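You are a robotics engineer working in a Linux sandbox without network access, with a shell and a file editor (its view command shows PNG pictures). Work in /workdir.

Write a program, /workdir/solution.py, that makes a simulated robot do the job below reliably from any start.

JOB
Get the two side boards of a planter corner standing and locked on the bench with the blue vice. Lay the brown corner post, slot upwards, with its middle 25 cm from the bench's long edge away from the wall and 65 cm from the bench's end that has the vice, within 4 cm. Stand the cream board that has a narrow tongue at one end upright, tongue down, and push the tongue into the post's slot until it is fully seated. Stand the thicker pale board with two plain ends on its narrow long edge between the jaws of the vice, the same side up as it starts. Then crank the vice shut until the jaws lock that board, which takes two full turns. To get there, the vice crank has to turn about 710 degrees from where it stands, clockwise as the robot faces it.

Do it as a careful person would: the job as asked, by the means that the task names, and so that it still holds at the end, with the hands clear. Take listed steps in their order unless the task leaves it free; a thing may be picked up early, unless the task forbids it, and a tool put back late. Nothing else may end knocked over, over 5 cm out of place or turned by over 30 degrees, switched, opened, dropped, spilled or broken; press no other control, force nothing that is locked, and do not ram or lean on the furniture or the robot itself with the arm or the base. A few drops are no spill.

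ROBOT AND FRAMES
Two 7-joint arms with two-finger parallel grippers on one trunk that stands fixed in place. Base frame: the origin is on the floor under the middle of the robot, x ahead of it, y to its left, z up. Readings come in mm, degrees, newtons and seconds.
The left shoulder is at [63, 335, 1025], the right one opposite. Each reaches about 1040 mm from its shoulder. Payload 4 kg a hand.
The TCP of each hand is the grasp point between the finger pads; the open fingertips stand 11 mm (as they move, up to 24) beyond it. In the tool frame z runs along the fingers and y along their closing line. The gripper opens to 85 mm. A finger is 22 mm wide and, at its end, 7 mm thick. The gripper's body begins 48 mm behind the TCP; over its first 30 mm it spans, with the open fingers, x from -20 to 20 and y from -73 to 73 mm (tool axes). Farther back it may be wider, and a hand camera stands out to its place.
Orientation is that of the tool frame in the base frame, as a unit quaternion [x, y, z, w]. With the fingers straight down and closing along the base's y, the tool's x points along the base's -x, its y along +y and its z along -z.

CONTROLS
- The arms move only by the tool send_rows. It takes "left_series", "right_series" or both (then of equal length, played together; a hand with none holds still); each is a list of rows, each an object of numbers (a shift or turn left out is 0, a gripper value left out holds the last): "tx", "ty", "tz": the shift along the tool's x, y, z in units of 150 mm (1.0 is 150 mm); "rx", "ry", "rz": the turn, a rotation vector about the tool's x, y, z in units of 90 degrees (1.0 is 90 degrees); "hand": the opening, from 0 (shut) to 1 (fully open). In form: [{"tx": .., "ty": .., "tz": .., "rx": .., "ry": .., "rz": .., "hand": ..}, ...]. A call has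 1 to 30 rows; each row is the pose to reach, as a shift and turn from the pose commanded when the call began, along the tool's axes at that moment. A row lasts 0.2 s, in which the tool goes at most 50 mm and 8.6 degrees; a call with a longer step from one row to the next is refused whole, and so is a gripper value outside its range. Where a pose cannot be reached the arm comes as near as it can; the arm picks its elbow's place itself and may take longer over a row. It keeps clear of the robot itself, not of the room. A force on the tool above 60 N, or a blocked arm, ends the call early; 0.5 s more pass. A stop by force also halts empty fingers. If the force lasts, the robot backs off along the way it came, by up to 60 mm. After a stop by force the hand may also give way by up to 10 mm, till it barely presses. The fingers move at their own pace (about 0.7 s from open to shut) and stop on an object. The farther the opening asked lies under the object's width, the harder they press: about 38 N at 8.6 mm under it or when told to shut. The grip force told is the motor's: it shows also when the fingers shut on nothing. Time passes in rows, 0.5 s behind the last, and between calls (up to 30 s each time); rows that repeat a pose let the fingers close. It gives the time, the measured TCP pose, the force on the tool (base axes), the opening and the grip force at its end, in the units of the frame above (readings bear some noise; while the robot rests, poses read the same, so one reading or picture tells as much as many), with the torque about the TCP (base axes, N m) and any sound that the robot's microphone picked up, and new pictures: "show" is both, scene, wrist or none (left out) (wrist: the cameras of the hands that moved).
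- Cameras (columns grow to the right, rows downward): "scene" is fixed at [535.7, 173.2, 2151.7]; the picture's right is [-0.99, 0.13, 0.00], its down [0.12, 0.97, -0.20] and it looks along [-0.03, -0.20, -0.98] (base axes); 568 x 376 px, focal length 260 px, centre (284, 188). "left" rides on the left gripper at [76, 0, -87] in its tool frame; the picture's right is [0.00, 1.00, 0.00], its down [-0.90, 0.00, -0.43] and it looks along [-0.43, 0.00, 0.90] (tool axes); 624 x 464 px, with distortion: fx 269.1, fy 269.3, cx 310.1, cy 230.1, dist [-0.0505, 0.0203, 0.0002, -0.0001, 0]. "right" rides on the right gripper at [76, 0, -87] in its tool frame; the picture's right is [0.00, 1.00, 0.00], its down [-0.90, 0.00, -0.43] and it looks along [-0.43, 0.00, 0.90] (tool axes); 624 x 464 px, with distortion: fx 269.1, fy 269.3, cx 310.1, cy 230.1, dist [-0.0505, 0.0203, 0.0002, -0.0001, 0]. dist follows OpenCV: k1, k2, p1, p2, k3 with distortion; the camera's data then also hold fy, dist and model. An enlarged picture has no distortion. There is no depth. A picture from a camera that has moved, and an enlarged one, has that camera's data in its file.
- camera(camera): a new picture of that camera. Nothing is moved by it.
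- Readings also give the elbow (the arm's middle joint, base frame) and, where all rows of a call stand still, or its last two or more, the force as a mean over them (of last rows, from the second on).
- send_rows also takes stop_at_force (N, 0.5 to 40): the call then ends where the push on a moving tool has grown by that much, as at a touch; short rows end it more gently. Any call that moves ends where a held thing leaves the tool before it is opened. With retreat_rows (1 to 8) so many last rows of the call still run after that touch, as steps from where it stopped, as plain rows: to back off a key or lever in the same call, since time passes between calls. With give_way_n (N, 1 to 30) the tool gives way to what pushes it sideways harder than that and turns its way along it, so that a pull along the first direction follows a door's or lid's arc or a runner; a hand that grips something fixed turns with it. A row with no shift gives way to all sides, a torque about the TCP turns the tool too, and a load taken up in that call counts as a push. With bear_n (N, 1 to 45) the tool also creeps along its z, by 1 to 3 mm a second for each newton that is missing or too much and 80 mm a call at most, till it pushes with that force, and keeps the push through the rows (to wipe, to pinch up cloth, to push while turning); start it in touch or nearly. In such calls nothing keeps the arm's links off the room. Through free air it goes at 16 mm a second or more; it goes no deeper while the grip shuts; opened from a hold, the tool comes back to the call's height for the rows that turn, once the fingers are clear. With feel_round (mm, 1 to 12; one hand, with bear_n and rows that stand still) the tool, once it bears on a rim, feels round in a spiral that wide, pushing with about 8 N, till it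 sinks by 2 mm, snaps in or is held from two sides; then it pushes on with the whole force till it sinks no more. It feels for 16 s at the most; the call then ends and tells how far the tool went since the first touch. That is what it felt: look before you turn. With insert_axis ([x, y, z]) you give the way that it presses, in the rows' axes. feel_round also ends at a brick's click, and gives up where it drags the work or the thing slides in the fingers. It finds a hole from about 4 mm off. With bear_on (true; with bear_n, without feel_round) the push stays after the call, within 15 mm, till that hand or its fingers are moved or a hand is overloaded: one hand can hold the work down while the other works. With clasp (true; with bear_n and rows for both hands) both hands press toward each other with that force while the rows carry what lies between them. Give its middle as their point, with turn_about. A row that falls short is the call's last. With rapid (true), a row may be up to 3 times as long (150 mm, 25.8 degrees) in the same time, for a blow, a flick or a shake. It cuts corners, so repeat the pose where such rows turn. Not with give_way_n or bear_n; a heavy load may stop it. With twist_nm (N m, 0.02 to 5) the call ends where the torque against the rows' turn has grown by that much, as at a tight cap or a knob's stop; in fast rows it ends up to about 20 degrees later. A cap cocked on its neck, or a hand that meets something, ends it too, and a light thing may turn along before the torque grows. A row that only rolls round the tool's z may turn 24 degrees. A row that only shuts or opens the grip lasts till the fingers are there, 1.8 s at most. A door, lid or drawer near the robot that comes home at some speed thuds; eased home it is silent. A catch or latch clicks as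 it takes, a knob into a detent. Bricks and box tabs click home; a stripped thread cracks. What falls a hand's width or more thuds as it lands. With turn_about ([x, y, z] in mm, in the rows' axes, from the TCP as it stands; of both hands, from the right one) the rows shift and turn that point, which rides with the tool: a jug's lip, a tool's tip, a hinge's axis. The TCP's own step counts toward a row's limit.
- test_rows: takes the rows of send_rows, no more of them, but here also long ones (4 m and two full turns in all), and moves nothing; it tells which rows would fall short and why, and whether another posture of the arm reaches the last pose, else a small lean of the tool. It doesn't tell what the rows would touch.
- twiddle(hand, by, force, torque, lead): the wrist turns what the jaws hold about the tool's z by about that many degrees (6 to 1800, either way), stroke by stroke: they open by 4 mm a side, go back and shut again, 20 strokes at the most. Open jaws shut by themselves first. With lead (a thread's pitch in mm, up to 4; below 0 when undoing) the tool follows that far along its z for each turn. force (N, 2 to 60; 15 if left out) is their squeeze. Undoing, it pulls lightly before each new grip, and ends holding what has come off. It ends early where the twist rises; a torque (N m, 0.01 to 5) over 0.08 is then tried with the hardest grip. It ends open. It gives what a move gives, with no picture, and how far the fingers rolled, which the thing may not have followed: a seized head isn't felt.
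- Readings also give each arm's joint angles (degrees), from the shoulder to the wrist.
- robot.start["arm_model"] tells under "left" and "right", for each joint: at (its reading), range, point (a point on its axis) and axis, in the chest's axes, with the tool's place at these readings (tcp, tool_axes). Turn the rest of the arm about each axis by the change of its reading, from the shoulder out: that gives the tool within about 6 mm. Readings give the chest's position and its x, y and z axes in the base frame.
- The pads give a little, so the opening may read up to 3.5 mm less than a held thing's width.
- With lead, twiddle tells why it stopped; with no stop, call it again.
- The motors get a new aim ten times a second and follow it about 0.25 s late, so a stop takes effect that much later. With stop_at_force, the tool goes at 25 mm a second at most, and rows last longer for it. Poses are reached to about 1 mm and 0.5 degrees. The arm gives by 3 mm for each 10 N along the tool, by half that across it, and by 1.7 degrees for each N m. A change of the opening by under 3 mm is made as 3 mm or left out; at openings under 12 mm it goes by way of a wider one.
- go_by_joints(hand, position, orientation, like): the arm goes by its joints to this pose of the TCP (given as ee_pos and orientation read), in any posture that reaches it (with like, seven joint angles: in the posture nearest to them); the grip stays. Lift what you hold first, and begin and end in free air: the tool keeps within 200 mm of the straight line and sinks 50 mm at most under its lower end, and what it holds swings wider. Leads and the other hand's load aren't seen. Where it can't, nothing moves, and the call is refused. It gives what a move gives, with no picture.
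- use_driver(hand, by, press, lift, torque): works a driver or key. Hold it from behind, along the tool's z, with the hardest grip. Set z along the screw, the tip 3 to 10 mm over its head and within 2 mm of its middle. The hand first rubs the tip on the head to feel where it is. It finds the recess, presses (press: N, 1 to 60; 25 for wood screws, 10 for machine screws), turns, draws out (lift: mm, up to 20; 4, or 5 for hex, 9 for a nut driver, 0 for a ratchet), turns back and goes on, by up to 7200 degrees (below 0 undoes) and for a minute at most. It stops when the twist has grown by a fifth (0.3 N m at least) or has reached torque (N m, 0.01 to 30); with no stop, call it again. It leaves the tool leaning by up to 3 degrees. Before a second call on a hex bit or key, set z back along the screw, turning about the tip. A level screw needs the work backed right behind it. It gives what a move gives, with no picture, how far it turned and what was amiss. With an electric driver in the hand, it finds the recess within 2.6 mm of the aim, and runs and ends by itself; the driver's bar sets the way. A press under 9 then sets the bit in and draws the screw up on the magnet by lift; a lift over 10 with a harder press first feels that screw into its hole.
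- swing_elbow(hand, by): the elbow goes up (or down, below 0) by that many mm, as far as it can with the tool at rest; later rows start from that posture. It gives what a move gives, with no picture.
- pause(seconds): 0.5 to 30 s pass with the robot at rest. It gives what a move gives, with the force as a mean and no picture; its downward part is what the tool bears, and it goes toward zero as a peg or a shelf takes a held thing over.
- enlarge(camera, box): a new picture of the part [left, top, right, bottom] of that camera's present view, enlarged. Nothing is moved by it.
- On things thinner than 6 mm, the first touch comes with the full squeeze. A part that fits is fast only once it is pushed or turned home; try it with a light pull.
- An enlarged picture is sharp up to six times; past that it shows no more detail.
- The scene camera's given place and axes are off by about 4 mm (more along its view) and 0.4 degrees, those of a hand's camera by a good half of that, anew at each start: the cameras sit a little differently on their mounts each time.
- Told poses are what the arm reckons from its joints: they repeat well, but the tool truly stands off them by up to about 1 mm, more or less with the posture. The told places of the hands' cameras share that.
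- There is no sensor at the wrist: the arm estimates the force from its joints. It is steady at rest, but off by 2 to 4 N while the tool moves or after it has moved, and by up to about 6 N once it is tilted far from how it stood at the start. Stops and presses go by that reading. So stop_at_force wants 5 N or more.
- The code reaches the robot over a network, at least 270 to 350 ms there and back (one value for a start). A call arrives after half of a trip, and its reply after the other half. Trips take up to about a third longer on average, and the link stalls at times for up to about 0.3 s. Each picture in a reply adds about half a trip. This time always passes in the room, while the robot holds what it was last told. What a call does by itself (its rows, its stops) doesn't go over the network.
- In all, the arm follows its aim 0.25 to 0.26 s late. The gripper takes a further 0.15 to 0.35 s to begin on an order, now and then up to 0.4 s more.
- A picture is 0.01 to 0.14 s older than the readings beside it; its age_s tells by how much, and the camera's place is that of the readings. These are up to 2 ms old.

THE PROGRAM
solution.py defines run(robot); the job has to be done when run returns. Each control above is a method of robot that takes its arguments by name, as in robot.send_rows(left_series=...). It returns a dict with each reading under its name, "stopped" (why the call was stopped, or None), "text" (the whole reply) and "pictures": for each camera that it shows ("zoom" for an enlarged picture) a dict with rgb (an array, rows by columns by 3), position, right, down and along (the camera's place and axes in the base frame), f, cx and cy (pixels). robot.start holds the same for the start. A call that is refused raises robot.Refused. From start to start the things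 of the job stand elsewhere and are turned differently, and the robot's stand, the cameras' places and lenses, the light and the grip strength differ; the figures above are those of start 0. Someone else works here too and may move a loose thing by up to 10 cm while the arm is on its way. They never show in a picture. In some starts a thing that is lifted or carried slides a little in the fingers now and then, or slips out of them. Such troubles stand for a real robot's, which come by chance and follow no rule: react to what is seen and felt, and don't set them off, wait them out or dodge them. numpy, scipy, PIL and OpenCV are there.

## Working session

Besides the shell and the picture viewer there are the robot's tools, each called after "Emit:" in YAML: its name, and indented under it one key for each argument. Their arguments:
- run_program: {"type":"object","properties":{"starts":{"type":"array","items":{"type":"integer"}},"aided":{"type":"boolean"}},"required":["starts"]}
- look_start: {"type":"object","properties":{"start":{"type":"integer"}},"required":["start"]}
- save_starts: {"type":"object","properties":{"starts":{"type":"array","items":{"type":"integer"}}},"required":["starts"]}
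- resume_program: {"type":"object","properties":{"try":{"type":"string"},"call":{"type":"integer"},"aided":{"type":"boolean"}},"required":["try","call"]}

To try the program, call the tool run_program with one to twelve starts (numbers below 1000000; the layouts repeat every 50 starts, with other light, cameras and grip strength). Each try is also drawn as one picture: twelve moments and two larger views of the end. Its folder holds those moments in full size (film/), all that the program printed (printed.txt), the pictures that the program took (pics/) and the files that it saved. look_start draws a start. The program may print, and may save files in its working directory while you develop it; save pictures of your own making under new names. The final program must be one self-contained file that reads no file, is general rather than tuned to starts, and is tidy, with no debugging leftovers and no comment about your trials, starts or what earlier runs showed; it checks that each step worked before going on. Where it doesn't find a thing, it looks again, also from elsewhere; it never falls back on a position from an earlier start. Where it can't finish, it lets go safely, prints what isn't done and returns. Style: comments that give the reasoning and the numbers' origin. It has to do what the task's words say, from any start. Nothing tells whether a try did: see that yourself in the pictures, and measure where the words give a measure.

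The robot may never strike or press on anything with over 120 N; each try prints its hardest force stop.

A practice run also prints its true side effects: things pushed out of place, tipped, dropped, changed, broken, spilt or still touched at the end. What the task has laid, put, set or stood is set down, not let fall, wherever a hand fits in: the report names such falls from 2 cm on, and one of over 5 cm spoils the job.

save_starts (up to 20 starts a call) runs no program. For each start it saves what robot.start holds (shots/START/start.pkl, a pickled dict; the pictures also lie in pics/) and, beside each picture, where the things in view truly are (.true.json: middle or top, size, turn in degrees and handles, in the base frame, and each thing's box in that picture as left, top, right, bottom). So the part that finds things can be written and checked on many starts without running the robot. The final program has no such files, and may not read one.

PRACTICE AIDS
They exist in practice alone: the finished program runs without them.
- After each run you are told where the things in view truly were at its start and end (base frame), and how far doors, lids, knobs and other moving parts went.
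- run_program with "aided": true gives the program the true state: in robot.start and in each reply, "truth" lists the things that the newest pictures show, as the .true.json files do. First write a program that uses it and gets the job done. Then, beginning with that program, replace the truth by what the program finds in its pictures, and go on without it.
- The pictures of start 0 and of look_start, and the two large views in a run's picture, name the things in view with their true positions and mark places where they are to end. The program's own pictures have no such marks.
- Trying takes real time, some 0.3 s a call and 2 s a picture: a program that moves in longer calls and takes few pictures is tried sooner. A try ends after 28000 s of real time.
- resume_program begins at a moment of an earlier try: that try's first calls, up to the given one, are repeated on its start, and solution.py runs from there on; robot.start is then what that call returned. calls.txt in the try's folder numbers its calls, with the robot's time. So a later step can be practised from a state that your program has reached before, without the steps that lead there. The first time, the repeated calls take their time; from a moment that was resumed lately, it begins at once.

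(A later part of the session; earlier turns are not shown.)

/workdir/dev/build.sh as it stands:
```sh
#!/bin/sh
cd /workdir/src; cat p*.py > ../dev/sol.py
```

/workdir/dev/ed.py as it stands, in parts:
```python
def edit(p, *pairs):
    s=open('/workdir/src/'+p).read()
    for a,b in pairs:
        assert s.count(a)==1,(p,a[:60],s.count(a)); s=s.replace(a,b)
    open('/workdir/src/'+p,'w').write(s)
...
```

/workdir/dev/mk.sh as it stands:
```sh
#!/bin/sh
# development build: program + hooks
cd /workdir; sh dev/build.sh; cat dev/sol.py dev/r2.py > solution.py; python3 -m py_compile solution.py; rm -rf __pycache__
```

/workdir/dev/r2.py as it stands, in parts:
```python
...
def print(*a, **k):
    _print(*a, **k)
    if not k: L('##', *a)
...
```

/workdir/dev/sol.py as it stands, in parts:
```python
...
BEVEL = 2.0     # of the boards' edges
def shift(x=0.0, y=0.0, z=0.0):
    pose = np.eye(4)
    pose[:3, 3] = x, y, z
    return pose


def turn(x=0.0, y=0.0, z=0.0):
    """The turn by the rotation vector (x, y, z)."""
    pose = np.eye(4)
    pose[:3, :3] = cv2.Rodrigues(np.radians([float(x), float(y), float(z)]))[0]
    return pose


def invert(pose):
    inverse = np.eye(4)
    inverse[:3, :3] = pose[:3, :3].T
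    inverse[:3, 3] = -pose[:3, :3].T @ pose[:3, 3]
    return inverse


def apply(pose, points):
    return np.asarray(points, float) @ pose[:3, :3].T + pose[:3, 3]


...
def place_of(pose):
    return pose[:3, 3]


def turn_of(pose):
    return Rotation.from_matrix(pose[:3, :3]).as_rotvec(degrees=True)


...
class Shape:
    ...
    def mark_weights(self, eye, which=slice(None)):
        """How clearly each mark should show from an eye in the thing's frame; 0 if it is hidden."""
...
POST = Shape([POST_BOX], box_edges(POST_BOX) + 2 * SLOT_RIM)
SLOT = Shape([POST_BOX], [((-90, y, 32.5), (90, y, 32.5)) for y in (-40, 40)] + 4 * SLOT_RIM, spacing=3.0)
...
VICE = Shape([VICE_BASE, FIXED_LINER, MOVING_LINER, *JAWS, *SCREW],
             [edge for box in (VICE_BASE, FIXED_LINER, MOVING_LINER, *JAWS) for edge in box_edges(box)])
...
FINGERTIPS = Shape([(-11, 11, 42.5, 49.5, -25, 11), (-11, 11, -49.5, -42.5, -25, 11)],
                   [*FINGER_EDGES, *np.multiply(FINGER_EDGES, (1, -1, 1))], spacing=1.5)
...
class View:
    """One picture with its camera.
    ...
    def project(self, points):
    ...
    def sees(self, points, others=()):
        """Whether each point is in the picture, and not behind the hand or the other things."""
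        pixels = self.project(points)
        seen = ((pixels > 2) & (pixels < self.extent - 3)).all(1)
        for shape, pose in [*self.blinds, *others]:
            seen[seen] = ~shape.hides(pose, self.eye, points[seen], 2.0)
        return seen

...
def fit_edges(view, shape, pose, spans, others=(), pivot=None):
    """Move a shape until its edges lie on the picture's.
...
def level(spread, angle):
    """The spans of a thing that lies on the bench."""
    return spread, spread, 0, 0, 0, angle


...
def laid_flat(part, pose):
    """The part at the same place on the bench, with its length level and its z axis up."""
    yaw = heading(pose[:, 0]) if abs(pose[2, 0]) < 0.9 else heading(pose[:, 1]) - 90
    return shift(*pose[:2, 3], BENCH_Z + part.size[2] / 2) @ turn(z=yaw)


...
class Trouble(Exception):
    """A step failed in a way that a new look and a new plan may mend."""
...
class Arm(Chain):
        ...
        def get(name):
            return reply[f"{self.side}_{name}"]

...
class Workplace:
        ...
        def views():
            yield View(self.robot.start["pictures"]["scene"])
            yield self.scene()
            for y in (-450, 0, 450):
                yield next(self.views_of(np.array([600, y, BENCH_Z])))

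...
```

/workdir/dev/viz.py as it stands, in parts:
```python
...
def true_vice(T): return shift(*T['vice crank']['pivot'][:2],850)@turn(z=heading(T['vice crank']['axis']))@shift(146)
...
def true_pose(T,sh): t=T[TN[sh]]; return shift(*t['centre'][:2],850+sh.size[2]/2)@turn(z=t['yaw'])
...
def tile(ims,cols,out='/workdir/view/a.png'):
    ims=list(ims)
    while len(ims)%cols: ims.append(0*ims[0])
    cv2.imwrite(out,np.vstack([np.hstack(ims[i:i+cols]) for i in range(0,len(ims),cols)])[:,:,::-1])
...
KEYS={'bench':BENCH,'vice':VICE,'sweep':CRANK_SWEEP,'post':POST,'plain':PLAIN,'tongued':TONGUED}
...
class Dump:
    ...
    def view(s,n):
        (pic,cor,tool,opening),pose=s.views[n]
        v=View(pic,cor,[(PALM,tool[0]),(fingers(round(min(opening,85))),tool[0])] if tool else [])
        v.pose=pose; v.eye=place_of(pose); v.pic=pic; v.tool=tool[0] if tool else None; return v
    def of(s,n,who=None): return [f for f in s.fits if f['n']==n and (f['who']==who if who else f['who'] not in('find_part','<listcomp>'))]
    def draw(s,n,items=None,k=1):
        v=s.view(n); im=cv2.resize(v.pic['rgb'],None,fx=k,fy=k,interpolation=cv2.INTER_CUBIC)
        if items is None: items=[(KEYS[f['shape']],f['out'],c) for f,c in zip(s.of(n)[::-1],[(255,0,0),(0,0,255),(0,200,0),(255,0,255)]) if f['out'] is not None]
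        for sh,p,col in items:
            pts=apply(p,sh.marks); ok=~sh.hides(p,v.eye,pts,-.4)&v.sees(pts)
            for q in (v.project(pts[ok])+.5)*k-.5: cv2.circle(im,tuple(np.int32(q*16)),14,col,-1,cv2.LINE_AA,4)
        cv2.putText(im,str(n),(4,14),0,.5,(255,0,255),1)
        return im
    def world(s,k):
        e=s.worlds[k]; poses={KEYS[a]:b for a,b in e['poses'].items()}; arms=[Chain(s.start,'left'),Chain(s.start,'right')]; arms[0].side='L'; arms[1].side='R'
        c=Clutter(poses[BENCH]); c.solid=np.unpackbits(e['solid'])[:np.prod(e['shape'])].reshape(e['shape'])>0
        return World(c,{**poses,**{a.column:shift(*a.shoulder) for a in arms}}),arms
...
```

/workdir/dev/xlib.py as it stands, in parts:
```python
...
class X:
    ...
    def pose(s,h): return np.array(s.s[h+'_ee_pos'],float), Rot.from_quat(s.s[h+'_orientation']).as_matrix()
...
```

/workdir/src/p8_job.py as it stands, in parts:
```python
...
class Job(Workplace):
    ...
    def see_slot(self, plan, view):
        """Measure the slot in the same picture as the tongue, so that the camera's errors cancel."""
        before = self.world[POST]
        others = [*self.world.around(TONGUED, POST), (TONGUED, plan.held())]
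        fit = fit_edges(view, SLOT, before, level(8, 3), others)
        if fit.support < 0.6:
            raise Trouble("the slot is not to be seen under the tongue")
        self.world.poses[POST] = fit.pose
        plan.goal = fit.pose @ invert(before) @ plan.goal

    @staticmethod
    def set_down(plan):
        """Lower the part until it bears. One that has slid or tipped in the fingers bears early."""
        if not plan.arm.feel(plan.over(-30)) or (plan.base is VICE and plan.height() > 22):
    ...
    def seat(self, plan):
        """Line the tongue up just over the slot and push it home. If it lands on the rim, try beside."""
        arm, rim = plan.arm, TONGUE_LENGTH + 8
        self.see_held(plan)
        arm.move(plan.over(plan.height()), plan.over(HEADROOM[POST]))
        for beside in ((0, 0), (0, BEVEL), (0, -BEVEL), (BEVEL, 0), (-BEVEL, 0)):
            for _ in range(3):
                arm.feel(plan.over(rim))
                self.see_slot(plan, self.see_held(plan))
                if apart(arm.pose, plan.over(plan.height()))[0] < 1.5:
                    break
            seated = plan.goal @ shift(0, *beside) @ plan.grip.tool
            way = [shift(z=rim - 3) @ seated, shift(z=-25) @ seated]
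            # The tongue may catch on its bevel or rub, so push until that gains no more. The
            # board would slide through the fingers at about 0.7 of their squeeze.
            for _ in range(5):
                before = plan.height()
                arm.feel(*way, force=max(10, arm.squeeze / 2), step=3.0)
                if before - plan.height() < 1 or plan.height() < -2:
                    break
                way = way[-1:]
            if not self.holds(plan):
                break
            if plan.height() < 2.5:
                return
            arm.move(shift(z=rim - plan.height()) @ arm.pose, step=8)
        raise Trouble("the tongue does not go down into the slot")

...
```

```bash
cd /workdir/dev; for r in 023_start19 028_start53; do grep -n "see_held\|see_slot\|PLAN\|##" ../runs/$r/log.txt | cut -c1-190 | head -40; done; cat > t37.py <<'EOF'
from viz import *
import glob,re
np.set_printoptions(precision=2)
for p in ['023_start19','028_start53','028_start50','027_start32']:
    D=Dump(p)
    for n in sorted(D.views):
        (pic,cor,tool,opening),pose=D.views[n]
        if tool: print(p,n,round(opening),place_of(cor),turn_of(cor),place_of(tool[0]).round())
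EOF
python3 t37.py | awk '{k=$1" "$4" "$5" "$6} k!=p{print} {p=k}' | head -60
```

```text
16:   56 c15 PLAN pobL4.7 t-15 x0 h0 23s
36:  126 c37 PLAN tobL6.0 t0 x30 h60 13s
56:  194 c59 PLAN tobL2.9 t15 x-2 h60 15s
76:  256 c81 PLAN toSR1.1 t25 x-14 h131 1s
87:  292 c93 ## Trying again: the right hand was stopped (stopped in row 3 (right hand): the held thing left the tool; the commanded pose is now the measured one).
96:  335 c110 PLAN toSR0.8 t35 x-15 h137 2s
108:  394 c125 fit 29 see_held tongued sup 0.66 ends 0.76 by [-0.7  0.  -0.4] [ 0.  -0.4 -0. ] err [-0.7 -1.7 -1.2] yaw -30.1 tilt 90/89.6
111:  397 c128 fit 30 see_held tongued sup 0.68 ends 0.78 by [-0.1 -0.  -0.1] [-0.  -0.4 -0. ] err [-0.3 -1.1 -0.6] yaw 1.2 tilt 91/89.8
112:  397 c128 fit 30 see_slot slot sup 0.91 ends 0.95 by [1.9 5.6 0. ] [ 0.   0.  -0.3] err [-0.7 -4.4  0.5] yaw -0.3 tilt 0/0.0
114:  399 c130 fit 31 see_held tongued sup 0.66 ends 0.78 by [-0.  0.  0.] [-0.  -0.1 -0. ] err [-0.2 -1.5 -0.4] yaw -1.3 tilt 91/89.7
115:  399 c130 fit 31 see_slot slot sup 0.89 ends 0.88 by [0.2 0.1 0. ] [ 0.   0.  -0.3] err [-0.9 -4.4  0.5] yaw -0.6 tilt 0/0.0
125:  427 c140 PLAN plVR2.7 t45 x-8 h85 1s
144:  489 c163 PLAN crank left 0.6 [0.42, -0.31, -0.85] 2s
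171:  564 c193 ## The job is done.
16:   53 c13 PLAN plbL4.5 t-45 x8 h60 15s
37:  125 c36 PLAN pobL4.9 t-30 x1 h0 11s
48:  171 c49 ## Trying again: the left hand was stopped (stopped in row 5 (left hand): the held thing left the tool; the commanded pose is now the measured one).
57:  202 c64 PLAN pobL4.9 t-30 x1 h0 9s
77:  277 c86 PLAN tobL6.1 t0 x30 h30 5s
97:  340 c108 PLAN toSR1.7 t25 x-14 h130 1s
109:  380 c123 fit 27 see_held tongued sup 0.73 ends 0.69 by [ 1.5  0.  -1.1] [-0.  -0.5  0. ] err [ 0.2 -1.7 -3.2] yaw 86.8 tilt 90/89.3
112:  384 c126 fit 28 see_held tongued sup 0.71 ends 0.67 by [0.  0.  0.1] [-0.   0.3 -0. ] err [-0.3 -1.7 -3.8] yaw 9.9 tilt 91/89.5
113:  384 c126 fit 28 see_slot slot sup 0.74 ends 0.54 by [-0.1  7.2  0. ] [ 0.   0.  -1.5] err [-2.9 -5.   0.5] yaw -1.6 tilt 0/0.0
115:  386 c128 fit 29 see_held tongued sup 0.73 ends 0.71 by [-1.5  0.   0.3] [-0.   0.3 -0. ] err [-1.  -1.5 -1.9] yaw -21.4 tilt 90/89.9
116:  386 c128 fit 29 see_slot slot sup 0.86 ends 0.96 by [0.1 0.3 0. ] [ 0.   0.  -0.2] err [-3.1 -5.2  0.5] yaw -1.8 tilt 0/0.0
121:  395 c133 fit 30 see_held tongued sup 0.69 ends 0.69 by [ 0.1 -0.   0.1] [ 0.  -1.6  0. ] err [-0.8 -1.6 -1.6] yaw -12.8 tilt 89/88.8
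122:  395 c133 fit 30 see_slot slot sup 0.79 ends nan by [0. 0. 0.] [0.  0.  0.1] err [-3.2 -5.2  0.5] yaw -1.7 tilt 0/0.0
127:  403 c138 fit 31 see_held tongued sup 0.72 ends 0.73 by [ 0.1 -0.   0.4] [ 0.  -2.4  0. ] err [-0.9 -1.8 -2.5] yaw 7.1 tilt 88/87.6
128:  403 c138 fit 31 see_slot slot sup 0.33 ends nan by [-0.   2.4  0. ] [0.  0.  1.2] err [-4.4 -7.2  0.5] yaw -0.5 tilt 0/0.0
131:  412 c140 ## Trying again: the slot is not to be seen under the tongue.
141:  461 c159 PLAN tobL0.7 t0 x0 h0 1s
161:  541 c180 PLAN toSR1.3 t25 x-14 h131 1s
173:  580 c194 fit 44 see_held tongued sup 0.75 ends 0.69 by [ 2.4  0.  -6.3] [-0.  -2.1  0. ] err [ 0.2 -1.9 -1.6] yaw 1.7 tilt 88/87.7
176:  583 c197 fit 45 see_held tongued sup 0.74 ends 0.74 by [ 0.1 -0.  -0.1] [-0.   0.9 -0. ] err [-0.3 -1.1 -2.1] yaw -29.2 tilt 91/89.1
177:  583 c197 fit 45 see_slot slot sup 0.73 ends 0.54 by [-1.5  7.   0. ] [ 0.   0.  -1.4] err [-2.8 -5.1  0.5] yaw -1.5 tilt 0/0.0
179:  585 c199 fit 46 see_held tongued sup 0.74 ends 0.74 by [-0.  -0.  -0.1] [-0.  -0.3  0. ] err [-0.4 -0.8 -2.2] yaw 21.3 tilt 90/89.7
180:  585 c199 fit 46 see_slot slot sup 0.77 ends 0.63 by [-0.6  0.2  0. ] [ 0.   0.  -0.2] err [-2.3 -5.6  0.5] yaw -1.7 tilt 0/0.0
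185:  594 c204 fit 47 see_held tongued sup 0.68 ends 0.76 by [ 1.4 -0.   0.2] [ 0.  -0.3  0. ] err [-0.1 -1.6 -3.1] yaw 8.3 tilt 89/90.0
186:  594 c204 fit 47 see_slot slot sup 0.81 ends nan by [0.  0.2 0. ] [0.  0.  0.4] err [-2.5 -5.7  0.5] yaw -1.3 tilt 0/0.0
188:  595 c206 fit 48 see_held tongued sup 0.67 ends 0.79 by [ 0.2 -0.  -0.4] [-0.  -0.1  0. ] err [-0.1 -1.1 -3.9] yaw 9.8 tilt 89/89.8
189:  595 c206 fit 48 see_slot slot sup 0.84 ends 0.95 by [ 0.1 -0.4  0. ] [ 0.   0.  -0.4] err [-2.4 -5.3  0.5] yaw -1.7 tilt 0/0.0
194:  605 c211 fit 49 see_held tongued sup 0.70 ends 0.69 by [-1.2 -0.   0.7] [ 0.  -2.5  0. ] err [-0.5 -1.1 -2.7] yaw 7.4 tilt 88/87.7
195:  605 c211 fit 49 see_slot slot sup 0.79 ends nan by [0. 0. 0.] [0. 0. 0.] err [-2.4 -5.4  0.5] yaw -1.7 tilt 0/0.0
197:  606 c213 fit 50 see_held tongued sup 0.66 ends 0.69 by [ 0.  -0.  -0.2] [-0.   0.2 -0. ] err [-0.3 -1.  -2.7] yaw 29.5 tilt 90/90.0
198:  606 c213 fit 50 see_slot slot sup 0.71 ends 0.48 by [-0.1  0.7  0. ] [ 0.  0. -0.] err [-2.7 -6.   0.5] yaw -1.8 tilt 0/0.0
203:  615 c218 fit 51 see_held tongued sup 0.74 ends 0.73 by [ 0.  -0.   0.4] [ 0.  -1.9  0. ] err [-0.6 -1.2 -3.1] yaw 7.2 tilt 89/88.4
204:  615 c218 fit 51 see_slot slot sup 0.78 ends nan by [ 0. -0.  0.] [ 0.   0.  -0.1] err [-2.7 -6.   0.5] yaw -1.8 tilt 0/0.0
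206:  617 c220 fit 52 see_held tongued sup 0.76 ends 0.76 by [-0.1 -0.  -0. ] [0.  0.2 0. ] err [-1.  -0.3 -1.9] yaw -63.8 tilt 90/89.8
207:  617 c220 fit 52 see_slot slot sup 0.74 ends 0.96 by [ 0.5 -0.5  0. ] [0.  0.  1.2] err [-2.8 -5.3  0.5] yaw -0.6 tilt 0/0.0
212:  625 c225 fit 53 see_held tongued sup 0.69 ends 0.73 by [ 0.1 -0.  -0.1] [ 0.  -0.5 -0. ] err [-0.8 -1.1 -2.5] yaw 25.3 tilt 89/89.3
213:  625 c225 fit 53 see_slot slot sup 0.77 ends 0.44 by [0.5 0.9 0. ] [ 0.   0.  -1.2] err [-3.7 -5.8  0.5] yaw -1.8 tilt 0/0.0
219:  641 c230 ## Trying again: the tongue does not go down into the slot.
229:  685 c247 PLAN toSR1.5 t35 x-15 h137 1s
241:  743 c262 fit 62 see_held tongued sup 0.67 ends 0.81 by [ 0.2 -0.  -1.5] [ 0.  -0.7 -0. ] err [-0.2 -0.9 -1.1] yaw -13.8 tilt 90/89.6
023_start19 2 85 [ 0.23  0.53 -1.62] [0.   0.   0.02] [ 520. -277. 1220.]
023_start19 3 85 [ 0.27  0.57 -1.63] [-0.   -0.    0.07] [ 553.  -71. 1220.]
023_start19 4 85 [-0.5   0.46  6.8 ] [ 0.   -0.    0.03] [ 673.  236. 1220.]
023_start19 5 85 [ 0.3   0.53 -1.62] [0.   0.   0.06] [ 673. -242. 1219.]
023_start19 6 85 [-0.51  0.47  6.77] [0.   0.   0.01] [ 587.  -18. 1003.]
023_start19 7 85 [-0.51  0.46  6.75] [ 0.   -0.    0.01] [596. -26. 959.]
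023_start19 12 85 [-0.51  0.45  6.73] [ 0.    0.   -0.01] [740. 323. 985.]
023_start19 14 85 [-0.5   0.44  6.71] [ 0.  0. -0.] [682. 302. 985.]
023_start19 16 85 [-0.51  0.45  6.73] [ 0. -0. -0.] [607. -65. 988.]
023_start19 18 85 [ 0.28  0.53 -1.61] [-0.   -0.    0.06] [591. -40. 985.]
023_start19 22 85 [-0.51  0.44  6.72] [ 0.  0. -0.] [ 649.  138. 1219.]
023_start19 23 85 [ 0.3   0.53 -1.62] [-0.   -0.    0.06] [ 566. -116. 1220.]
023_start19 24 85 [ 0.31  0.53 -1.63] [-0.   -0.    0.09] [ 417.    3. 1220.]
023_start19 32 85 [ 0.3   0.53 -1.64] [0.   0.   0.06] [ 724.   -6. 1049.]
023_start19 34 85 [ 0.29  0.53 -1.63] [0.   0.   0.07] [ 849. -206. 1003.]
023_start19 36 85 [ 0.28  0.53 -1.62] [0.   0.   0.06] [ 636. -419. 1053.]
028_start53 2 85 [-0.73 -4.28  1.29] [-0.    0.   -0.01] [ 516. -275. 1219.]
028_start53 3 85 [-0.62 -4.17  1.25] [-0.   -0.    0.11] [ 606. -101. 1219.]
028_start53 4 85 [-0.05 -1.47 -3.36] [-0.    0.    0.16] [ 677.  266. 1220.]
028_start53 5 85 [-0.52 -4.28  1.29] [0.   0.   0.22] [ 648. -136. 1220.]
028_start53 6 85 [-0.06 -1.47 -3.3 ] [-0.    0.    0.14] [828.   7. 988.]
028_start53 8 85 [-0.06 -1.47 -3.33] [0.   0.   0.13] [553. 178. 989.]
028_start53 10 85 [-0.07 -1.47 -3.34] [0.   0.   0.12] [649. -18. 993.]
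028_start53 11 85 [-0.07 -1.47 -3.36] [0.   0.   0.11] [653. -39. 954.]
028_start53 13 85 [-0.08 -1.47 -3.37] [ 0.   -0.    0.11] [ 623.   70. 1220.]
028_start53 14 85 [-0.07 -1.47 -3.39] [ 0.   -0.    0.11] [ 664.  281. 1220.]
028_start53 16 85 [-0.08 -1.47 -3.39] [ 0.   -0.    0.11] [679.  40. 993.]
028_start53 17 85 [-0.09 -1.47 -3.52] [ 0.  -0.   0.1] [690.  17. 954.]
028_start53 18 85 [-0.09 -1.47 -3.39] [ 0.   -0.    0.09] [709. 129. 993.]
028_start53 22 85 [-0.08 -1.47 -3.39] [ 0.   -0.    0.09] [ 563. -126.  987.]
028_start53 24 85 [-0.51 -4.43  1.29] [-0.    0.    0.17] [569. -36. 984.]
028_start53 33 85 [-0.08 -1.47 -3.46] [ 0.  -0.   0.1] [ 647.  131. 1220.]
028_start53 34 85 [-0.52 -4.4   1.3 ] [0.   0.   0.14] [ 515. -123. 1220.]
028_start53 35 85 [-0.55 -4.45  1.47] [ 0.   -0.    0.15] [ 374.  -22. 1220.]
028_start53 37 85 [-0.07 -1.47 -3.53] [-0.   -0.    0.09] [556. -84. 986.]
028_start53 39 85 [-0.07 -1.47 -3.56] [-0.   -0.    0.09] [574. -48. 986.]
028_start53 41 85 [-0.55 -4.39  1.55] [0.   0.   0.15] [557.  10. 984.]
028_start53 55 85 [-0.07 -1.47 -3.59] [-0.   -0.    0.09] [ 647.  131. 1220.]
028_start53 56 85 [-0.59 -4.4   1.65] [0.   0.   0.16] [ 522.  -82. 1219.]
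028_start53 57 85 [-0.56 -4.45  1.66] [0.   0.   0.16] [ 369.   16. 1220.]
028_start53 59 85 [-0.55 -4.5   1.66] [0.   0.   0.15] [554.  26. 968.]
028_start53 65 85 [-0.57 -4.51  1.65] [0.   0.   0.16] [ 703.    2. 1050.]
028_start53 67 85 [-0.55 -4.51  1.62] [0.   0.   0.16] [ 557.  199. 1021.]
028_start53 69 85 [-0.57 -4.51  1.65] [0.   0.   0.16] [ 637. -393. 1073.]
028_start50 2 85 [-1.01 -3.29 -0.06] [-0.   -0.   -0.02] [ 474. -238. 1220.]
028_start50 3 85 [ 0.48 -0.28 -2.07] [ 0.   -0.   -0.15] [ 459.  147. 1220.]
028_start50 4 85 [ 0.47 -0.28 -2.07] [ 0.   -0.   -0.15] [ 623.  459. 1219.]
028_start50 5 85 [-1.01 -3.27 -0.01] [-0.    0.   -0.01] [ 628.  -80. 1220.]
028_start50 6 85 [ 0.47 -0.28 -2.07] [ 0.   -0.   -0.14] [ 514.   92. 1002.]
028_start50 7 85 [ 0.46 -0.28 -2.09] [ 0.    0.   -0.14] [515. 103. 959.]
028_start50 12 85 [ 0.47 -0.28 -2.11] [ 0.    0.   -0.14] [644. 467. 986.]
028_start50 21 85 [-1.01 -3.28 -0.06] [0. 0. 0.] [ 728.  -65. 1021.]
028_start50 23 85 [-1.01 -3.26 -0.01] [-0.    0.    0.01] [ 586. -339. 1072.]
027_start32 2 85 [-0.22 -3.71 -1.09] [-0.    0.   -0.04] [ 469. -182. 1220.]
027_start32 3 85 [-0.78 -0.43 -2.61] [ 0.    0.   -0.27] [ 549.   31. 1220.]
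027_start32 4 85 [-0.77 -0.42 -2.62] [ 0.    0.   -0.26] [ 605.  409. 1220.]
027_start32 5 85 [-0.78 -0.42 -2.61] [ 0.    0.   -0.25] [ 665.  195. 1220.]
027_start32 6 85 [-0.79 -0.42 -2.63] [ 0.    0.   -0.24] [ 721.  143. 1006.]
027_start32 9 85 [-0.78 -0.42 -2.64] [ 0.    0.   -0.23] [ 665.  197. 1220.]
027_start32 12 85 [-0.77 -0.42 -2.66] [ 0.    0.   -0.24] [ 678.  142. 1018.]
```

```bash
cd /workdir/dev; cat > t35.py <<'EOF'
from viz import *
ims=[]
for run,n in (('028_start53',45),('023_start19',30),('028_start50',None)):
    D=Dump(run)
    if n is None: n=[f['n'] for f in D.fits if f['who']=='see_slot'][0]
    f=D.of(n,'see_slot')[0]; T=f['truth']; true=true_pose(T,POST); v=D.view(n)
    print(run,v.pic['f'],v.pic.get('fy'),v.pic['cx'],v.pic['cy'],v.pic['dist'],v.project(apply(true,[(0,0,32.5)])), 'dist',np.linalg.norm(v.eye-apply(true,(0,0,32.5))), 'eye-slot', true[:3,:3].T@(v.eye-apply(true,(0,0,32.5))))
    c=v.project(apply(true,[(0,0,32.5)]))[0]; k=3
    x0=int(np.clip(c[0]-100,0,424)); y0=int(np.clip(c[1]-75,0,464-130))
    for items in ([],[(SLOT,f['out'],(255,0,0)),(SLOT,true,(0,0,255))]):
        ims.append(D.draw(n,items,k)[y0*k:(y0+130)*k,x0*k:(x0+200)*k])
tile(ims,2)
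EOF
python3 t35.py
```

```text
028_start53 269.1 269.3 310.1 230.1 [-0.1  0.   0.  -0.   0. ] [[309.3  55.1]] dist 154.51300705587326 eye-slot [   0.3 -132.8   79. ]
023_start19 269.1 269.3 310.1 230.1 [-0.1  0.   0.  -0.   0. ] [[313.9  71.2]] dist 168.7344215322536 eye-slot [   3.5 -129.4  108.3]
028_start50 269.1 269.3 310.1 230.1 [-0.1  0.   0.  -0.   0. ] [[311.9  70. ]] dist 171.25467633499332 eye-slot [   0.9 -131.   110.3]
```

View /workdir/view/a.png

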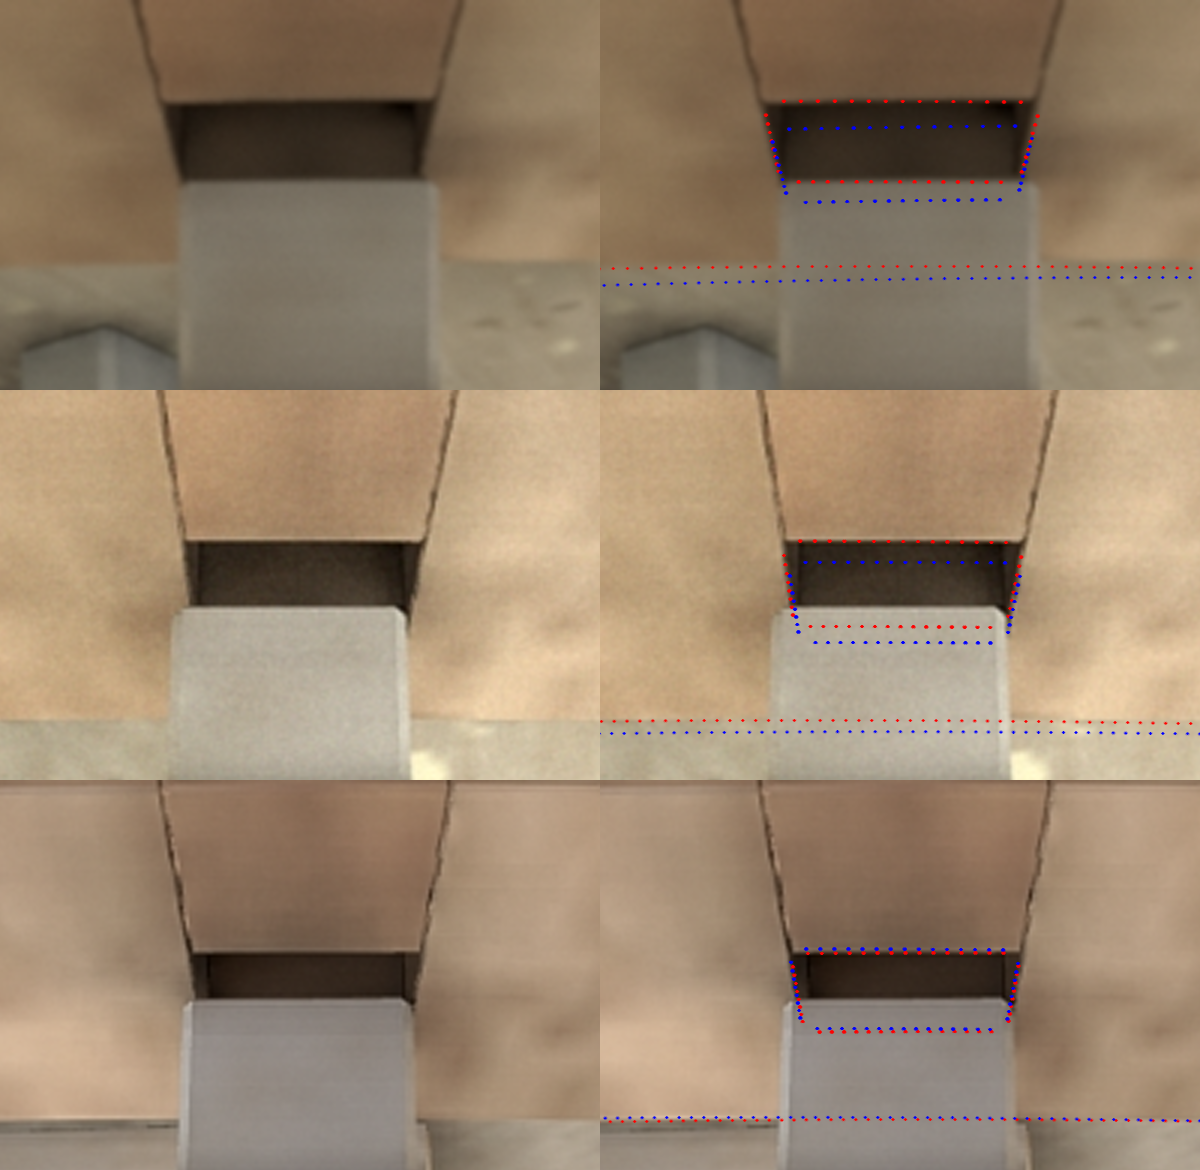

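```bash
cd /workdir/dev; cat > t38.py <<'EOF'
from viz import *
import glob,sys
from scipy.optimize import least_squares
np.set_printoptions(precision=2)
def obs(v,shape,true,others):
    f=fit_edges(v,shape,true,(8,8,8,1.5,1.5,2),others)
    if f.support<0.7: return None
    cl=shape.mark_weights(apply(invert(f.pose),v.eye)); seen=(cl>0.5)&v.sees(apply(f.pose,shape.marks),others)
    m,d=shape.marks[seen],shape.mark_directions[seen]
    px=v.project(apply(f.pose,m)); t=v.project(apply(f.pose,m+d))-px; n=t[:,::-1]*(1,-1)/np.linalg.norm(t,axis=1)[:,None]
    return apply(true,m),px,n
for p in sys.argv[1:]:
    D=Dump(p); groups={}
    T0=[f['truth'] for f in D.fits if 'vice crank' in f['truth']][0]; V=true_vice(T0)
    for n in sorted(D.views):
        (pic,cor,tool,opening),pose=D.views[n]
        if not tool: continue
        fs=[f for f in D.fits if f['n']==n]
        if not fs: continue
        T=fs[0]['truth']; v=D.view(n); key=None
        for k in groups:
            if np.abs(groups[k][-1][3]-place_of(cor)).max()<0.45: key=k
        o=[]
        if 'mortised post' in T and T['mortised post'].get('tilt',0)==0 and any(f['shape'] in('post','slot') for f in fs):
            sh=SLOT if any(f['shape']=='slot' for f in fs) else POST
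            oth=[(KEYS[a],b) for a,b in [f for f in fs if f['shape'] in('post','slot')][0]['others']]
            o.append((sh is SLOT,obs(v,sh,true_pose(T,POST),oth)))
        if n<=3 and any(f['shape']=='vice' for f in fs): o.append((False,obs(v,VICE,V,[])))
        o=[x for x in o if x[1] is not None]
        groups.setdefault(n if key is None else key,[]).append((n,pic,o,place_of(cor),cor))
    for k,g in groups.items():
        items=[(View(pic),x,s,n) for n,pic,o,_,_ in g for s,x in o]
        if not items: continue
        base=[v.pose.copy() for v,*_ in items]
        def res(e,per=False):
            r=[]
            for (v,(P,px,nn),s,n),b in zip(items,base):
                v.pose=b@shift(*e[:3])@turn(*e[3:6]); r.append(((v.project(P)-px)*nn).sum(1))
            return r if per else np.concatenate([x/np.sqrt(len(x)/50) for x in r]+[e[3:6]/0.5])
        s=least_squares(res,np.zeros(6))
        print(p,'cam from view',k,'tips',g[-1][3],'BA',s.x,'n',len(items),'rms',[('S' if it[2] else '')+'%.1f'%np.sqrt((r**2).mean()) for it,r in zip(items,res(s.x,True))][:14])
EOF
python3 t38.py 023_start19 028_start53 028_start50 027_start32 026_start0 028_start88
```

```text
023_start19 cam from view 2 tips [ 0.28  0.53 -1.62] BA [ 1.23  5.21  0.37  0.71 -0.09 -0.13] n 4 rms ['0.7', '0.5', 'S0.4', 'S0.3']
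023_start19 cam from view 4 tips [-0.51  0.44  6.72] BA [ 1.29 -0.    4.72 -0.35 -0.07  0.07] n 4 rms ['0.3', '0.3', '0.4', '0.1']
028_start53 cam from view 2 tips [-0.57 -4.51  1.65] BA [ 1.22 -2.47  3.71 -0.15 -0.38 -0.23] n 17 rms ['0.6', '0.6', 'S0.3', 'S0.4', 'S0.3', 'S0.6', 'S0.3', 'S0.4', 'S0.2', 'S0.2', 'S0.2', 'S0.7', 'S0.4', 'S0.5']
028_start53 cam from view 4 tips [-0.07 -1.47 -3.59] BA [ 0.99 -1.2  -3.58  0.15  0.07 -0.02] n 9 rms ['0.7', '0.6', '0.2', '0.3', '0.4', '0.6', '0.2', '0.1', '0.1']
028_start50 cam from view 2 tips [-1.01 -3.26 -0.01] BA [ 1.09 -5.67  1.36 -0.31 -0.05 -0.07] n 1 rms ['0.1']
028_start50 cam from view 3 tips [ 0.47 -0.28 -2.12] BA [ 0.62  0.21 -3.81 -0.12 -0.1   0.04] n 4 rms ['0.4', '0.2', '0.4', '0.7']
027_start32 cam from view 2 tips [-0.22 -3.69 -1.09] BA [ 2.43 -7.41  0.09 -0.34 -0.1  -0.09] n 1 rms ['0.1']
027_start32 cam from view 3 tips [-0.78 -0.42 -2.69] BA [ 0.88 -2.34 -4.24 -0.31 -0.19 -1.  ] n 5 rms ['0.7', '0.8', '0.6', '0.9', 'S0.8']
026_start0 cam from view 2 tips [-0.66  0.43 -2.97] BA [-0.1  -0.23 -0.31 -0.24 -0.1   0.07] n 1 rms ['0.1']
026_start0 cam from view 3 tips [2.69 0.66 1.42] BA [1.15 0.82 0.25 0.1  0.26 0.5 ] n 6 rms ['0.2', '0.5', '0.5', '0.5', '0.2', 'S0.4']
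028_start88 cam from view 2 tips [-1.08 -1.89 -4.75] BA [-0.98 -0.19 -6.75  0.28 -0.1  -0.22] n 6 rms ['0.7', '0.3', '0.3', '0.6', '0.8', 'S0.7']
```

```bash
cd /workdir/dev; cat > t39.py <<'EOF'
from viz import *
ims=[]
for run,n,ba in (('023_start19',18,[1.23,5.21,0.37,0.71,-0.09,-0.13]),('028_start53',24,[1.22,-2.47,3.71,-0.15,-0.38,-0.23]),('028_start53',8,[0.99,-1.2,-3.58,0.15,0.07,-0.02])):
    D=Dump(run); v=D.view(n); k=5
    v2=View(v.pic,shift(*ba[:3])@turn(*ba[3:]))
    im=cv2.resize(np.uint8(255*(v.pic['rgb']/255.)**0.7),None,fx=k,fy=k,interpolation=cv2.INTER_CUBIC); raw=im.copy()
    for vv,col in ((v,(255,0,0)),(v2,(0,255,0))):
        for q in (vv.project(apply(v.tool,FINGERTIPS.marks))+.5)*k-.5: cv2.circle(im,tuple(np.int32(q*16)),18,col,-1,cv2.LINE_AA,4)
    c=v.project(apply(v.tool,[(0,46,-5)]))[0].astype(int); 
    for a in (raw,im): ims.append(a[(c[1]-40)*k:(c[1]+45)*k,(c[0]-50)*k:(c[0]+60)*k])
tile(ims,2)
EOF
python3 t39.py
```

```text
(no output)
```

View /workdir/view/a.png

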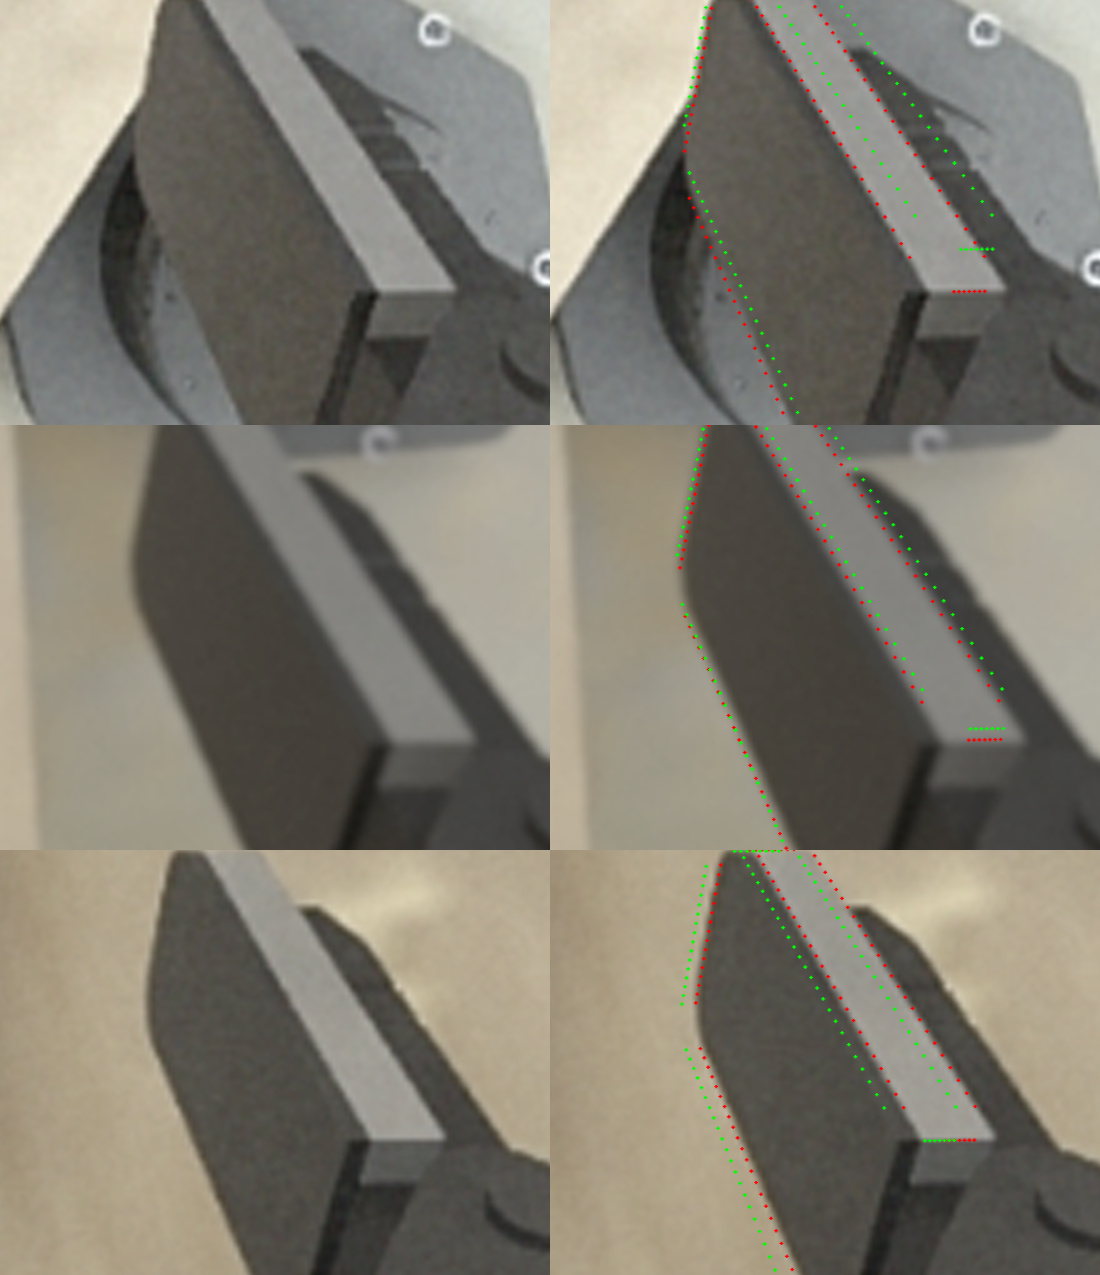

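```bash
cd /workdir/dev; cat > t40.py <<'EOF'
from viz import *
import glob,re
rows=[]
for p in sorted(glob.glob('/workdir/runs/02[3-8]*')):
    D=Dump(p)
    fs=[f for f in D.fits if f['who']=='see_slot']
    first=[f for k,f in enumerate(fs) if k==0 or f['n']-fs[k-1]['n']>3]
    for f in first:
        T=f['truth']; true=true_pose(T,POST); v=D.view(f['n'])
        slot=apply(true,(0,0,32.5)); d=v.eye-slot; el=np.degrees(np.arcsin(d[2]/np.linalg.norm(d)))
        sg=np.sign((true[:3,:3].T@d)[1]); oth=[(KEYS[a],b) for a,b in f['others']]
        h=D.of(f['n'],'see_held')[0]; te=true[:3,:3].T@(place_of(h['out'])-T['tenoned rail']['centre'])
        r=[el,sg*te[1],te[2],sg*(invert(true)@f['pose'])[1,3],sg*(invert(true)@f['out'])[1,3]]
        g=fit_edges(v,SLOT,f['pose'],(8,8,4,0,0,3),oth); e=(invert(true)@g.pose)[:3,3]; r+=[sg*e[1],e[2],g.support]
        g=fit_edges(v,SLOT,f['out'],(4,4,4,0,0,2),oth); e=(invert(true)@g.pose)[:3,3]; r+=[sg*e[1],e[2],g.support]
        rows.append(r); print(p[-11:],'el%.0f tongue %.1f z%.1f | pri %.1f | out %.1f | free %.1f z%.1f s%.2f | 2nd %.1f z%.1f s%.2f'%tuple(r))
R=np.array(rows)
for name,k in (('pri',3),('out',4),('free',5),('2nd',8)):
    e=R[:,k]-R[:,1]; print(name,'abs mean %.2f sd %.2f'%(R[:,k].mean(),R[:,k].std()),'rel mean %.2f sd %.2f max %.1f'%(e.mean(),e.std(),np.abs(e).max()))
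for name,k in (('out',4),('free',5),('2nd',8)):
    e=(R[:,k]+R[:,3])/2-R[:,1]; print('half',name,'rel mean %.2f sd %.2f max %.1f'%(e.mean(),e.std(),np.abs(e).max()))
EOF
python3 t40.py
```

```text
023_start13 el40 tongue 0.4 z-0.6 | pri 1.0 | out 1.9 | free 0.6 z-1.2 s0.90 | 2nd 0.7 z-1.1 s0.90
023_start14 el40 tongue -1.2 z0.6 | pri -0.4 | out -0.2 | free -0.2 z-0.0 s0.97 | 2nd -0.2 z-0.0 s0.97
023_start15 el40 tongue -2.0 z-0.1 | pri 0.4 | out 1.5 | free -0.7 z-2.0 s0.96 | 2nd -0.0 z-1.4 s0.96
023_start16 el35 tongue -1.2 z-1.0 | pri -0.5 | out 1.0 | free -1.3 z-1.7 s0.94 | 2nd -1.1 z-1.6 s0.94
023_start16 el40 tongue -2.2 z-0.8 | pri -0.7 | out 0.2 | free -2.2 z-2.2 s0.94 | 2nd -2.0 z-2.0 s0.94
023_start17 el41 tongue -0.6 z0.9 | pri 0.1 | out 0.5 | free 0.3 z-0.2 s0.94 | 2nd 0.3 z-0.1 s0.94
023_start18 el40 tongue -1.3 z-0.1 | pri -0.9 | out -0.8 | free -1.5 z-0.7 s0.97 | 2nd -1.5 z-0.6 s0.97
023_start19 el40 tongue 1.1 z-0.6 | pri -1.2 | out 4.4 | free 2.9 z-1.3 s0.90 | 2nd 3.1 z-1.2 s0.90
023_start20 el46 tongue -0.6 z0.6 | pri 0.2 | out -0.8 | free -0.6 z0.3 s0.87 | 2nd -0.6 z0.3 s0.87
023_start21 el35 tongue -0.7 z-0.1 | pri -1.2 | out -0.5 | free -1.1 z-0.5 s0.96 | 2nd -1.1 z-0.5 s0.96
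024_start22 el40 tongue -1.1 z0.5 | pri -0.6 | out -1.4 | free -1.2 z0.1 s0.94 | 2nd -1.3 z0.1 s0.94
024_start24 el35 tongue -0.9 z-0.7 | pri -0.2 | out 1.2 | free 0.0 z-0.9 s0.96 | 2nd 0.6 z-0.5 s0.96
024_start30 el40 tongue -0.5 z0.9 | pri 0.9 | out -0.0 | free -0.6 z-0.5 s0.95 | 2nd -0.6 z-0.5 s0.95
024_start38 el40 tongue -3.1 z0.3 | pri 0.0 | out -0.4 | free -1.0 z-0.5 s0.93 | 2nd -0.9 z-0.4 s0.97
025_start23 el41 tongue -0.1 z-0.9 | pri -0.5 | out -0.0 | free -1.2 z-1.1 s0.97 | 2nd -1.2 z-1.0 s0.97
025_start25 el45 tongue -0.5 z0.5 | pri -0.9 | out -0.1 | free 0.0 z0.2 s0.87 | 2nd 0.0 z0.2 s0.87
025_start26 el40 tongue -1.9 z0.8 | pri 0.7 | out -0.4 | free -0.8 z-0.4 s0.95 | 2nd -0.8 z-0.4 s0.95
025_start27 el41 tongue -1.2 z1.1 | pri 0.7 | out -0.1 | free -0.5 z-0.3 s0.94 | 2nd -0.5 z-0.3 s0.94
025_start28 el34 tongue -1.8 z-0.4 | pri -2.2 | out -1.5 | free -1.5 z-0.0 s0.96 | 2nd -1.6 z-0.0 s0.96
025_start29 el40 tongue -1.5 z-1.4 | pri -1.4 | out -1.1 | free -1.3 z-0.2 s0.98 | 2nd -1.3 z-0.2 s0.98
025_start31 el35 tongue -0.4 z-0.9 | pri -0.6 | out -0.7 | free 0.2 z0.6 s0.94 | 2nd -0.1 z0.5 s0.95
025_start32 el40 tongue -1.7 z0.1 | pri -1.3 | out -2.0 | free -1.1 z0.9 s0.95 | 2nd -1.2 z0.9 s0.95
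/026_start0 el46 tongue -1.4 z0.2 | pri 0.8 | out -1.0 | free -0.4 z0.8 s0.93 | 2nd -0.4 z0.7 s0.93
/026_start1 el41 tongue -2.1 z0.3 | pri 0.5 | out -0.7 | free -0.7 z-0.0 s0.97 | 2nd -0.7 z-0.1 s0.97
026_start33 el40 tongue -0.7 z-0.4 | pri -0.4 | out 1.2 | free 0.5 z-0.5 s0.70 | 2nd 0.7 z-0.3 s0.68
026_start34 el39 tongue -0.4 z1.1 | pri 0.3 | out 1.3 | free 0.6 z-0.7 s0.89 | 2nd 0.6 z-0.6 s0.89
026_start35 el35 tongue -1.1 z-1.5 | pri 0.0 | out 0.2 | free -2.3 z-1.9 s0.96 | 2nd -2.3 z-1.8 s0.96
026_start36 el40 tongue -1.0 z-0.7 | pri -0.7 | out 0.6 | free -0.6 z-1.0 s0.96 | 2nd -0.7 z-1.1 s0.96
026_start37 el41 tongue -0.8 z0.5 | pri 1.4 | out 0.5 | free 0.4 z-0.1 s0.96 | 2nd 0.3 z-0.2 s0.96
026_start39 el43 tongue -1.7 z0.6 | pri -2.5 | out -0.0 | free -0.2 z-0.2 s0.92 | 2nd -0.3 z-0.2 s0.94
/027_start1 el40 tongue -1.8 z0.7 | pri -0.2 | out -1.2 | free -0.9 z0.3 s0.97 | 2nd -1.0 z0.2 s0.97
027_start32 el34 tongue -1.9 z1.1 | pri -1.0 | out -2.9 | free -5.6 z-2.0 s0.83 | 2nd -1.1 z1.2 s0.96
027_start36 el39 tongue -2.3 z0.8 | pri -0.3 | out 0.3 | free -0.1 z-0.4 s0.90 | 2nd -0.1 z-0.4 s0.90
027_start39 el35 tongue -0.5 z-0.2 | pri 1.6 | out -0.2 | free -2.9 z-2.0 s0.90 | 2nd -2.1 z-1.4 s0.94
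028_start50 el40 tongue -1.8 z-0.0 | pri -0.0 | out -0.8 | free -1.1 z-0.2 s0.98 | 2nd -1.1 z-0.2 s0.98
028_start53 el33 tongue 1.6 z-3.8 | pri -1.4 | out 5.8 | free 1.6 z-3.0 s0.96 | 2nd 2.4 z-2.5 s0.92
028_start53 el31 tongue 1.1 z-2.1 | pri -1.2 | out 5.8 | free 2.5 z-2.2 s0.96 | 2nd 2.9 z-1.9 s0.95
028_start53 el38 tongue 1.1 z-0.6 | pri -1.3 | out 3.9 | free 1.1 z-2.4 s0.95 | 2nd 1.4 z-2.2 s0.95
028_start54 el34 tongue -0.4 z-0.2 | pri 0.7 | out -0.7 | free -0.3 z0.3 s0.98 | 2nd -0.3 z0.2 s0.98
028_start55 el39 tongue -2.1 z0.4 | pri 2.0 | out -0.0 | free -1.2 z-1.1 s0.79 | 2nd -1.0 z-1.0 s0.79
028_start56 el40 tongue -0.8 z-0.8 | pri -0.1 | out 1.3 | free -0.1 z-1.2 s0.90 | 2nd 0.0 z-1.1 s0.90
028_start57 el38 tongue -0.4 z0.8 | pri 1.1 | out -0.7 | free -0.9 z-0.2 s0.94 | 2nd -0.9 z-0.2 s0.94
028_start70 el40 tongue -1.0 z1.1 | pri 1.3 | out 0.3 | free -0.7 z-0.8 s0.95 | 2nd -0.6 z-0.8 s0.95
028_start74 el35 tongue -1.2 z-0.1 | pri 0.2 | out -0.3 | free -0.8 z-0.4 s0.98 | 2nd -0.8 z-0.4 s0.98
028_start86 el40 tongue -1.6 z0.5 | pri -0.3 | out -0.2 | free -1.8 z-1.4 s0.95 | 2nd -1.7 z-1.3 s0.95
028_start88 el33 tongue -0.8 z0.1 | pri -0.8 | out -0.9 | free -0.7 z0.2 s0.93 | 2nd -0.7 z0.2 s0.93
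pri abs mean -0.19 sd 0.97 rel mean 0.78 sd 1.44 max 4.1
out abs mean 0.26 sd 1.73 rel mean 1.24 sd 1.23 max 4.7
free abs mean -0.60 sd 1.32 rel mean 0.38 sd 1.04 max 3.8
2nd abs mean -0.41 sd 1.14 rel mean 0.57 sd 0.83 max 2.2
half out rel mean 1.01 sd 0.84 max 3.1
half free rel mean 0.58 sd 0.92 max 2.6
half 2nd rel mean 0.68 sd 0.85 max 2.7
```

```bash
cd /workdir/dev; python3 - <<'EOF'
import sys; sys.path.insert(0,'/workdir/dev')
from ed import *
import inspect, ed; print(inspect.getsource(ed))
EOF
```

```text
def edit(p, *pairs):
    s=open('/workdir/src/'+p).read()
    for a,b in pairs:
        assert s.count(a)==1,(p,a[:60],s.count(a)); s=s.replace(a,b)
    open('/workdir/src/'+p,'w').write(s)
def between(p,a,b):
    s=open('/workdir/src/'+p).read(); i=s.index(a); return s[i:s.index(b,i) if b else None]
```

```bash
cd /workdir/dev; python3 - <<'EOF'
import sys; sys.path.insert(0,'/workdir/dev')
from ed import *
edit('p8_job.py',
('''        fit = fit_edges(view, SLOT, before, level(8, 3), others)
        if fit.support < 0.6:
            raise Trouble("the slot is not to be seen under the tongue")
        self.world.poses[POST] = fit.pose
        plan.goal = fit.pose @ invert(before) @ plan.goal
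''','''        fit = fit_edges(view, SLOT, before, level(8, 3), others)
        # The camera looks down by some 35 degrees only, so each millimetre of error in its height
        # would shift the slot by one and a half. A second fit therefore finds the height as well.
        fit = fit_edges(view, SLOT, fit.pose, (4, 4, 4, 0, 0, 2), others)
        if fit.support < 0.6:
            raise Trouble("the slot is not to be seen under the tongue")
        self.world.poses[POST] = laid_flat(POST, fit.pose)
        plan.goal = self.world[POST] @ invert(before) @ plan.goal
'''),
('''        for beside in ((0, 0), (0, BEVEL), (0, -BEVEL), (BEVEL, 0), (-BEVEL, 0)):
''','''        # The bevel leads the tongue in from up to 3 mm off, so the further tries lie 4 mm away.
        for beside in ((0, 0), (0, 4), (0, -4), (4, 0), (-4, 0)):
'''))
EOF
sh mk.sh
```

```text
(no output)
```

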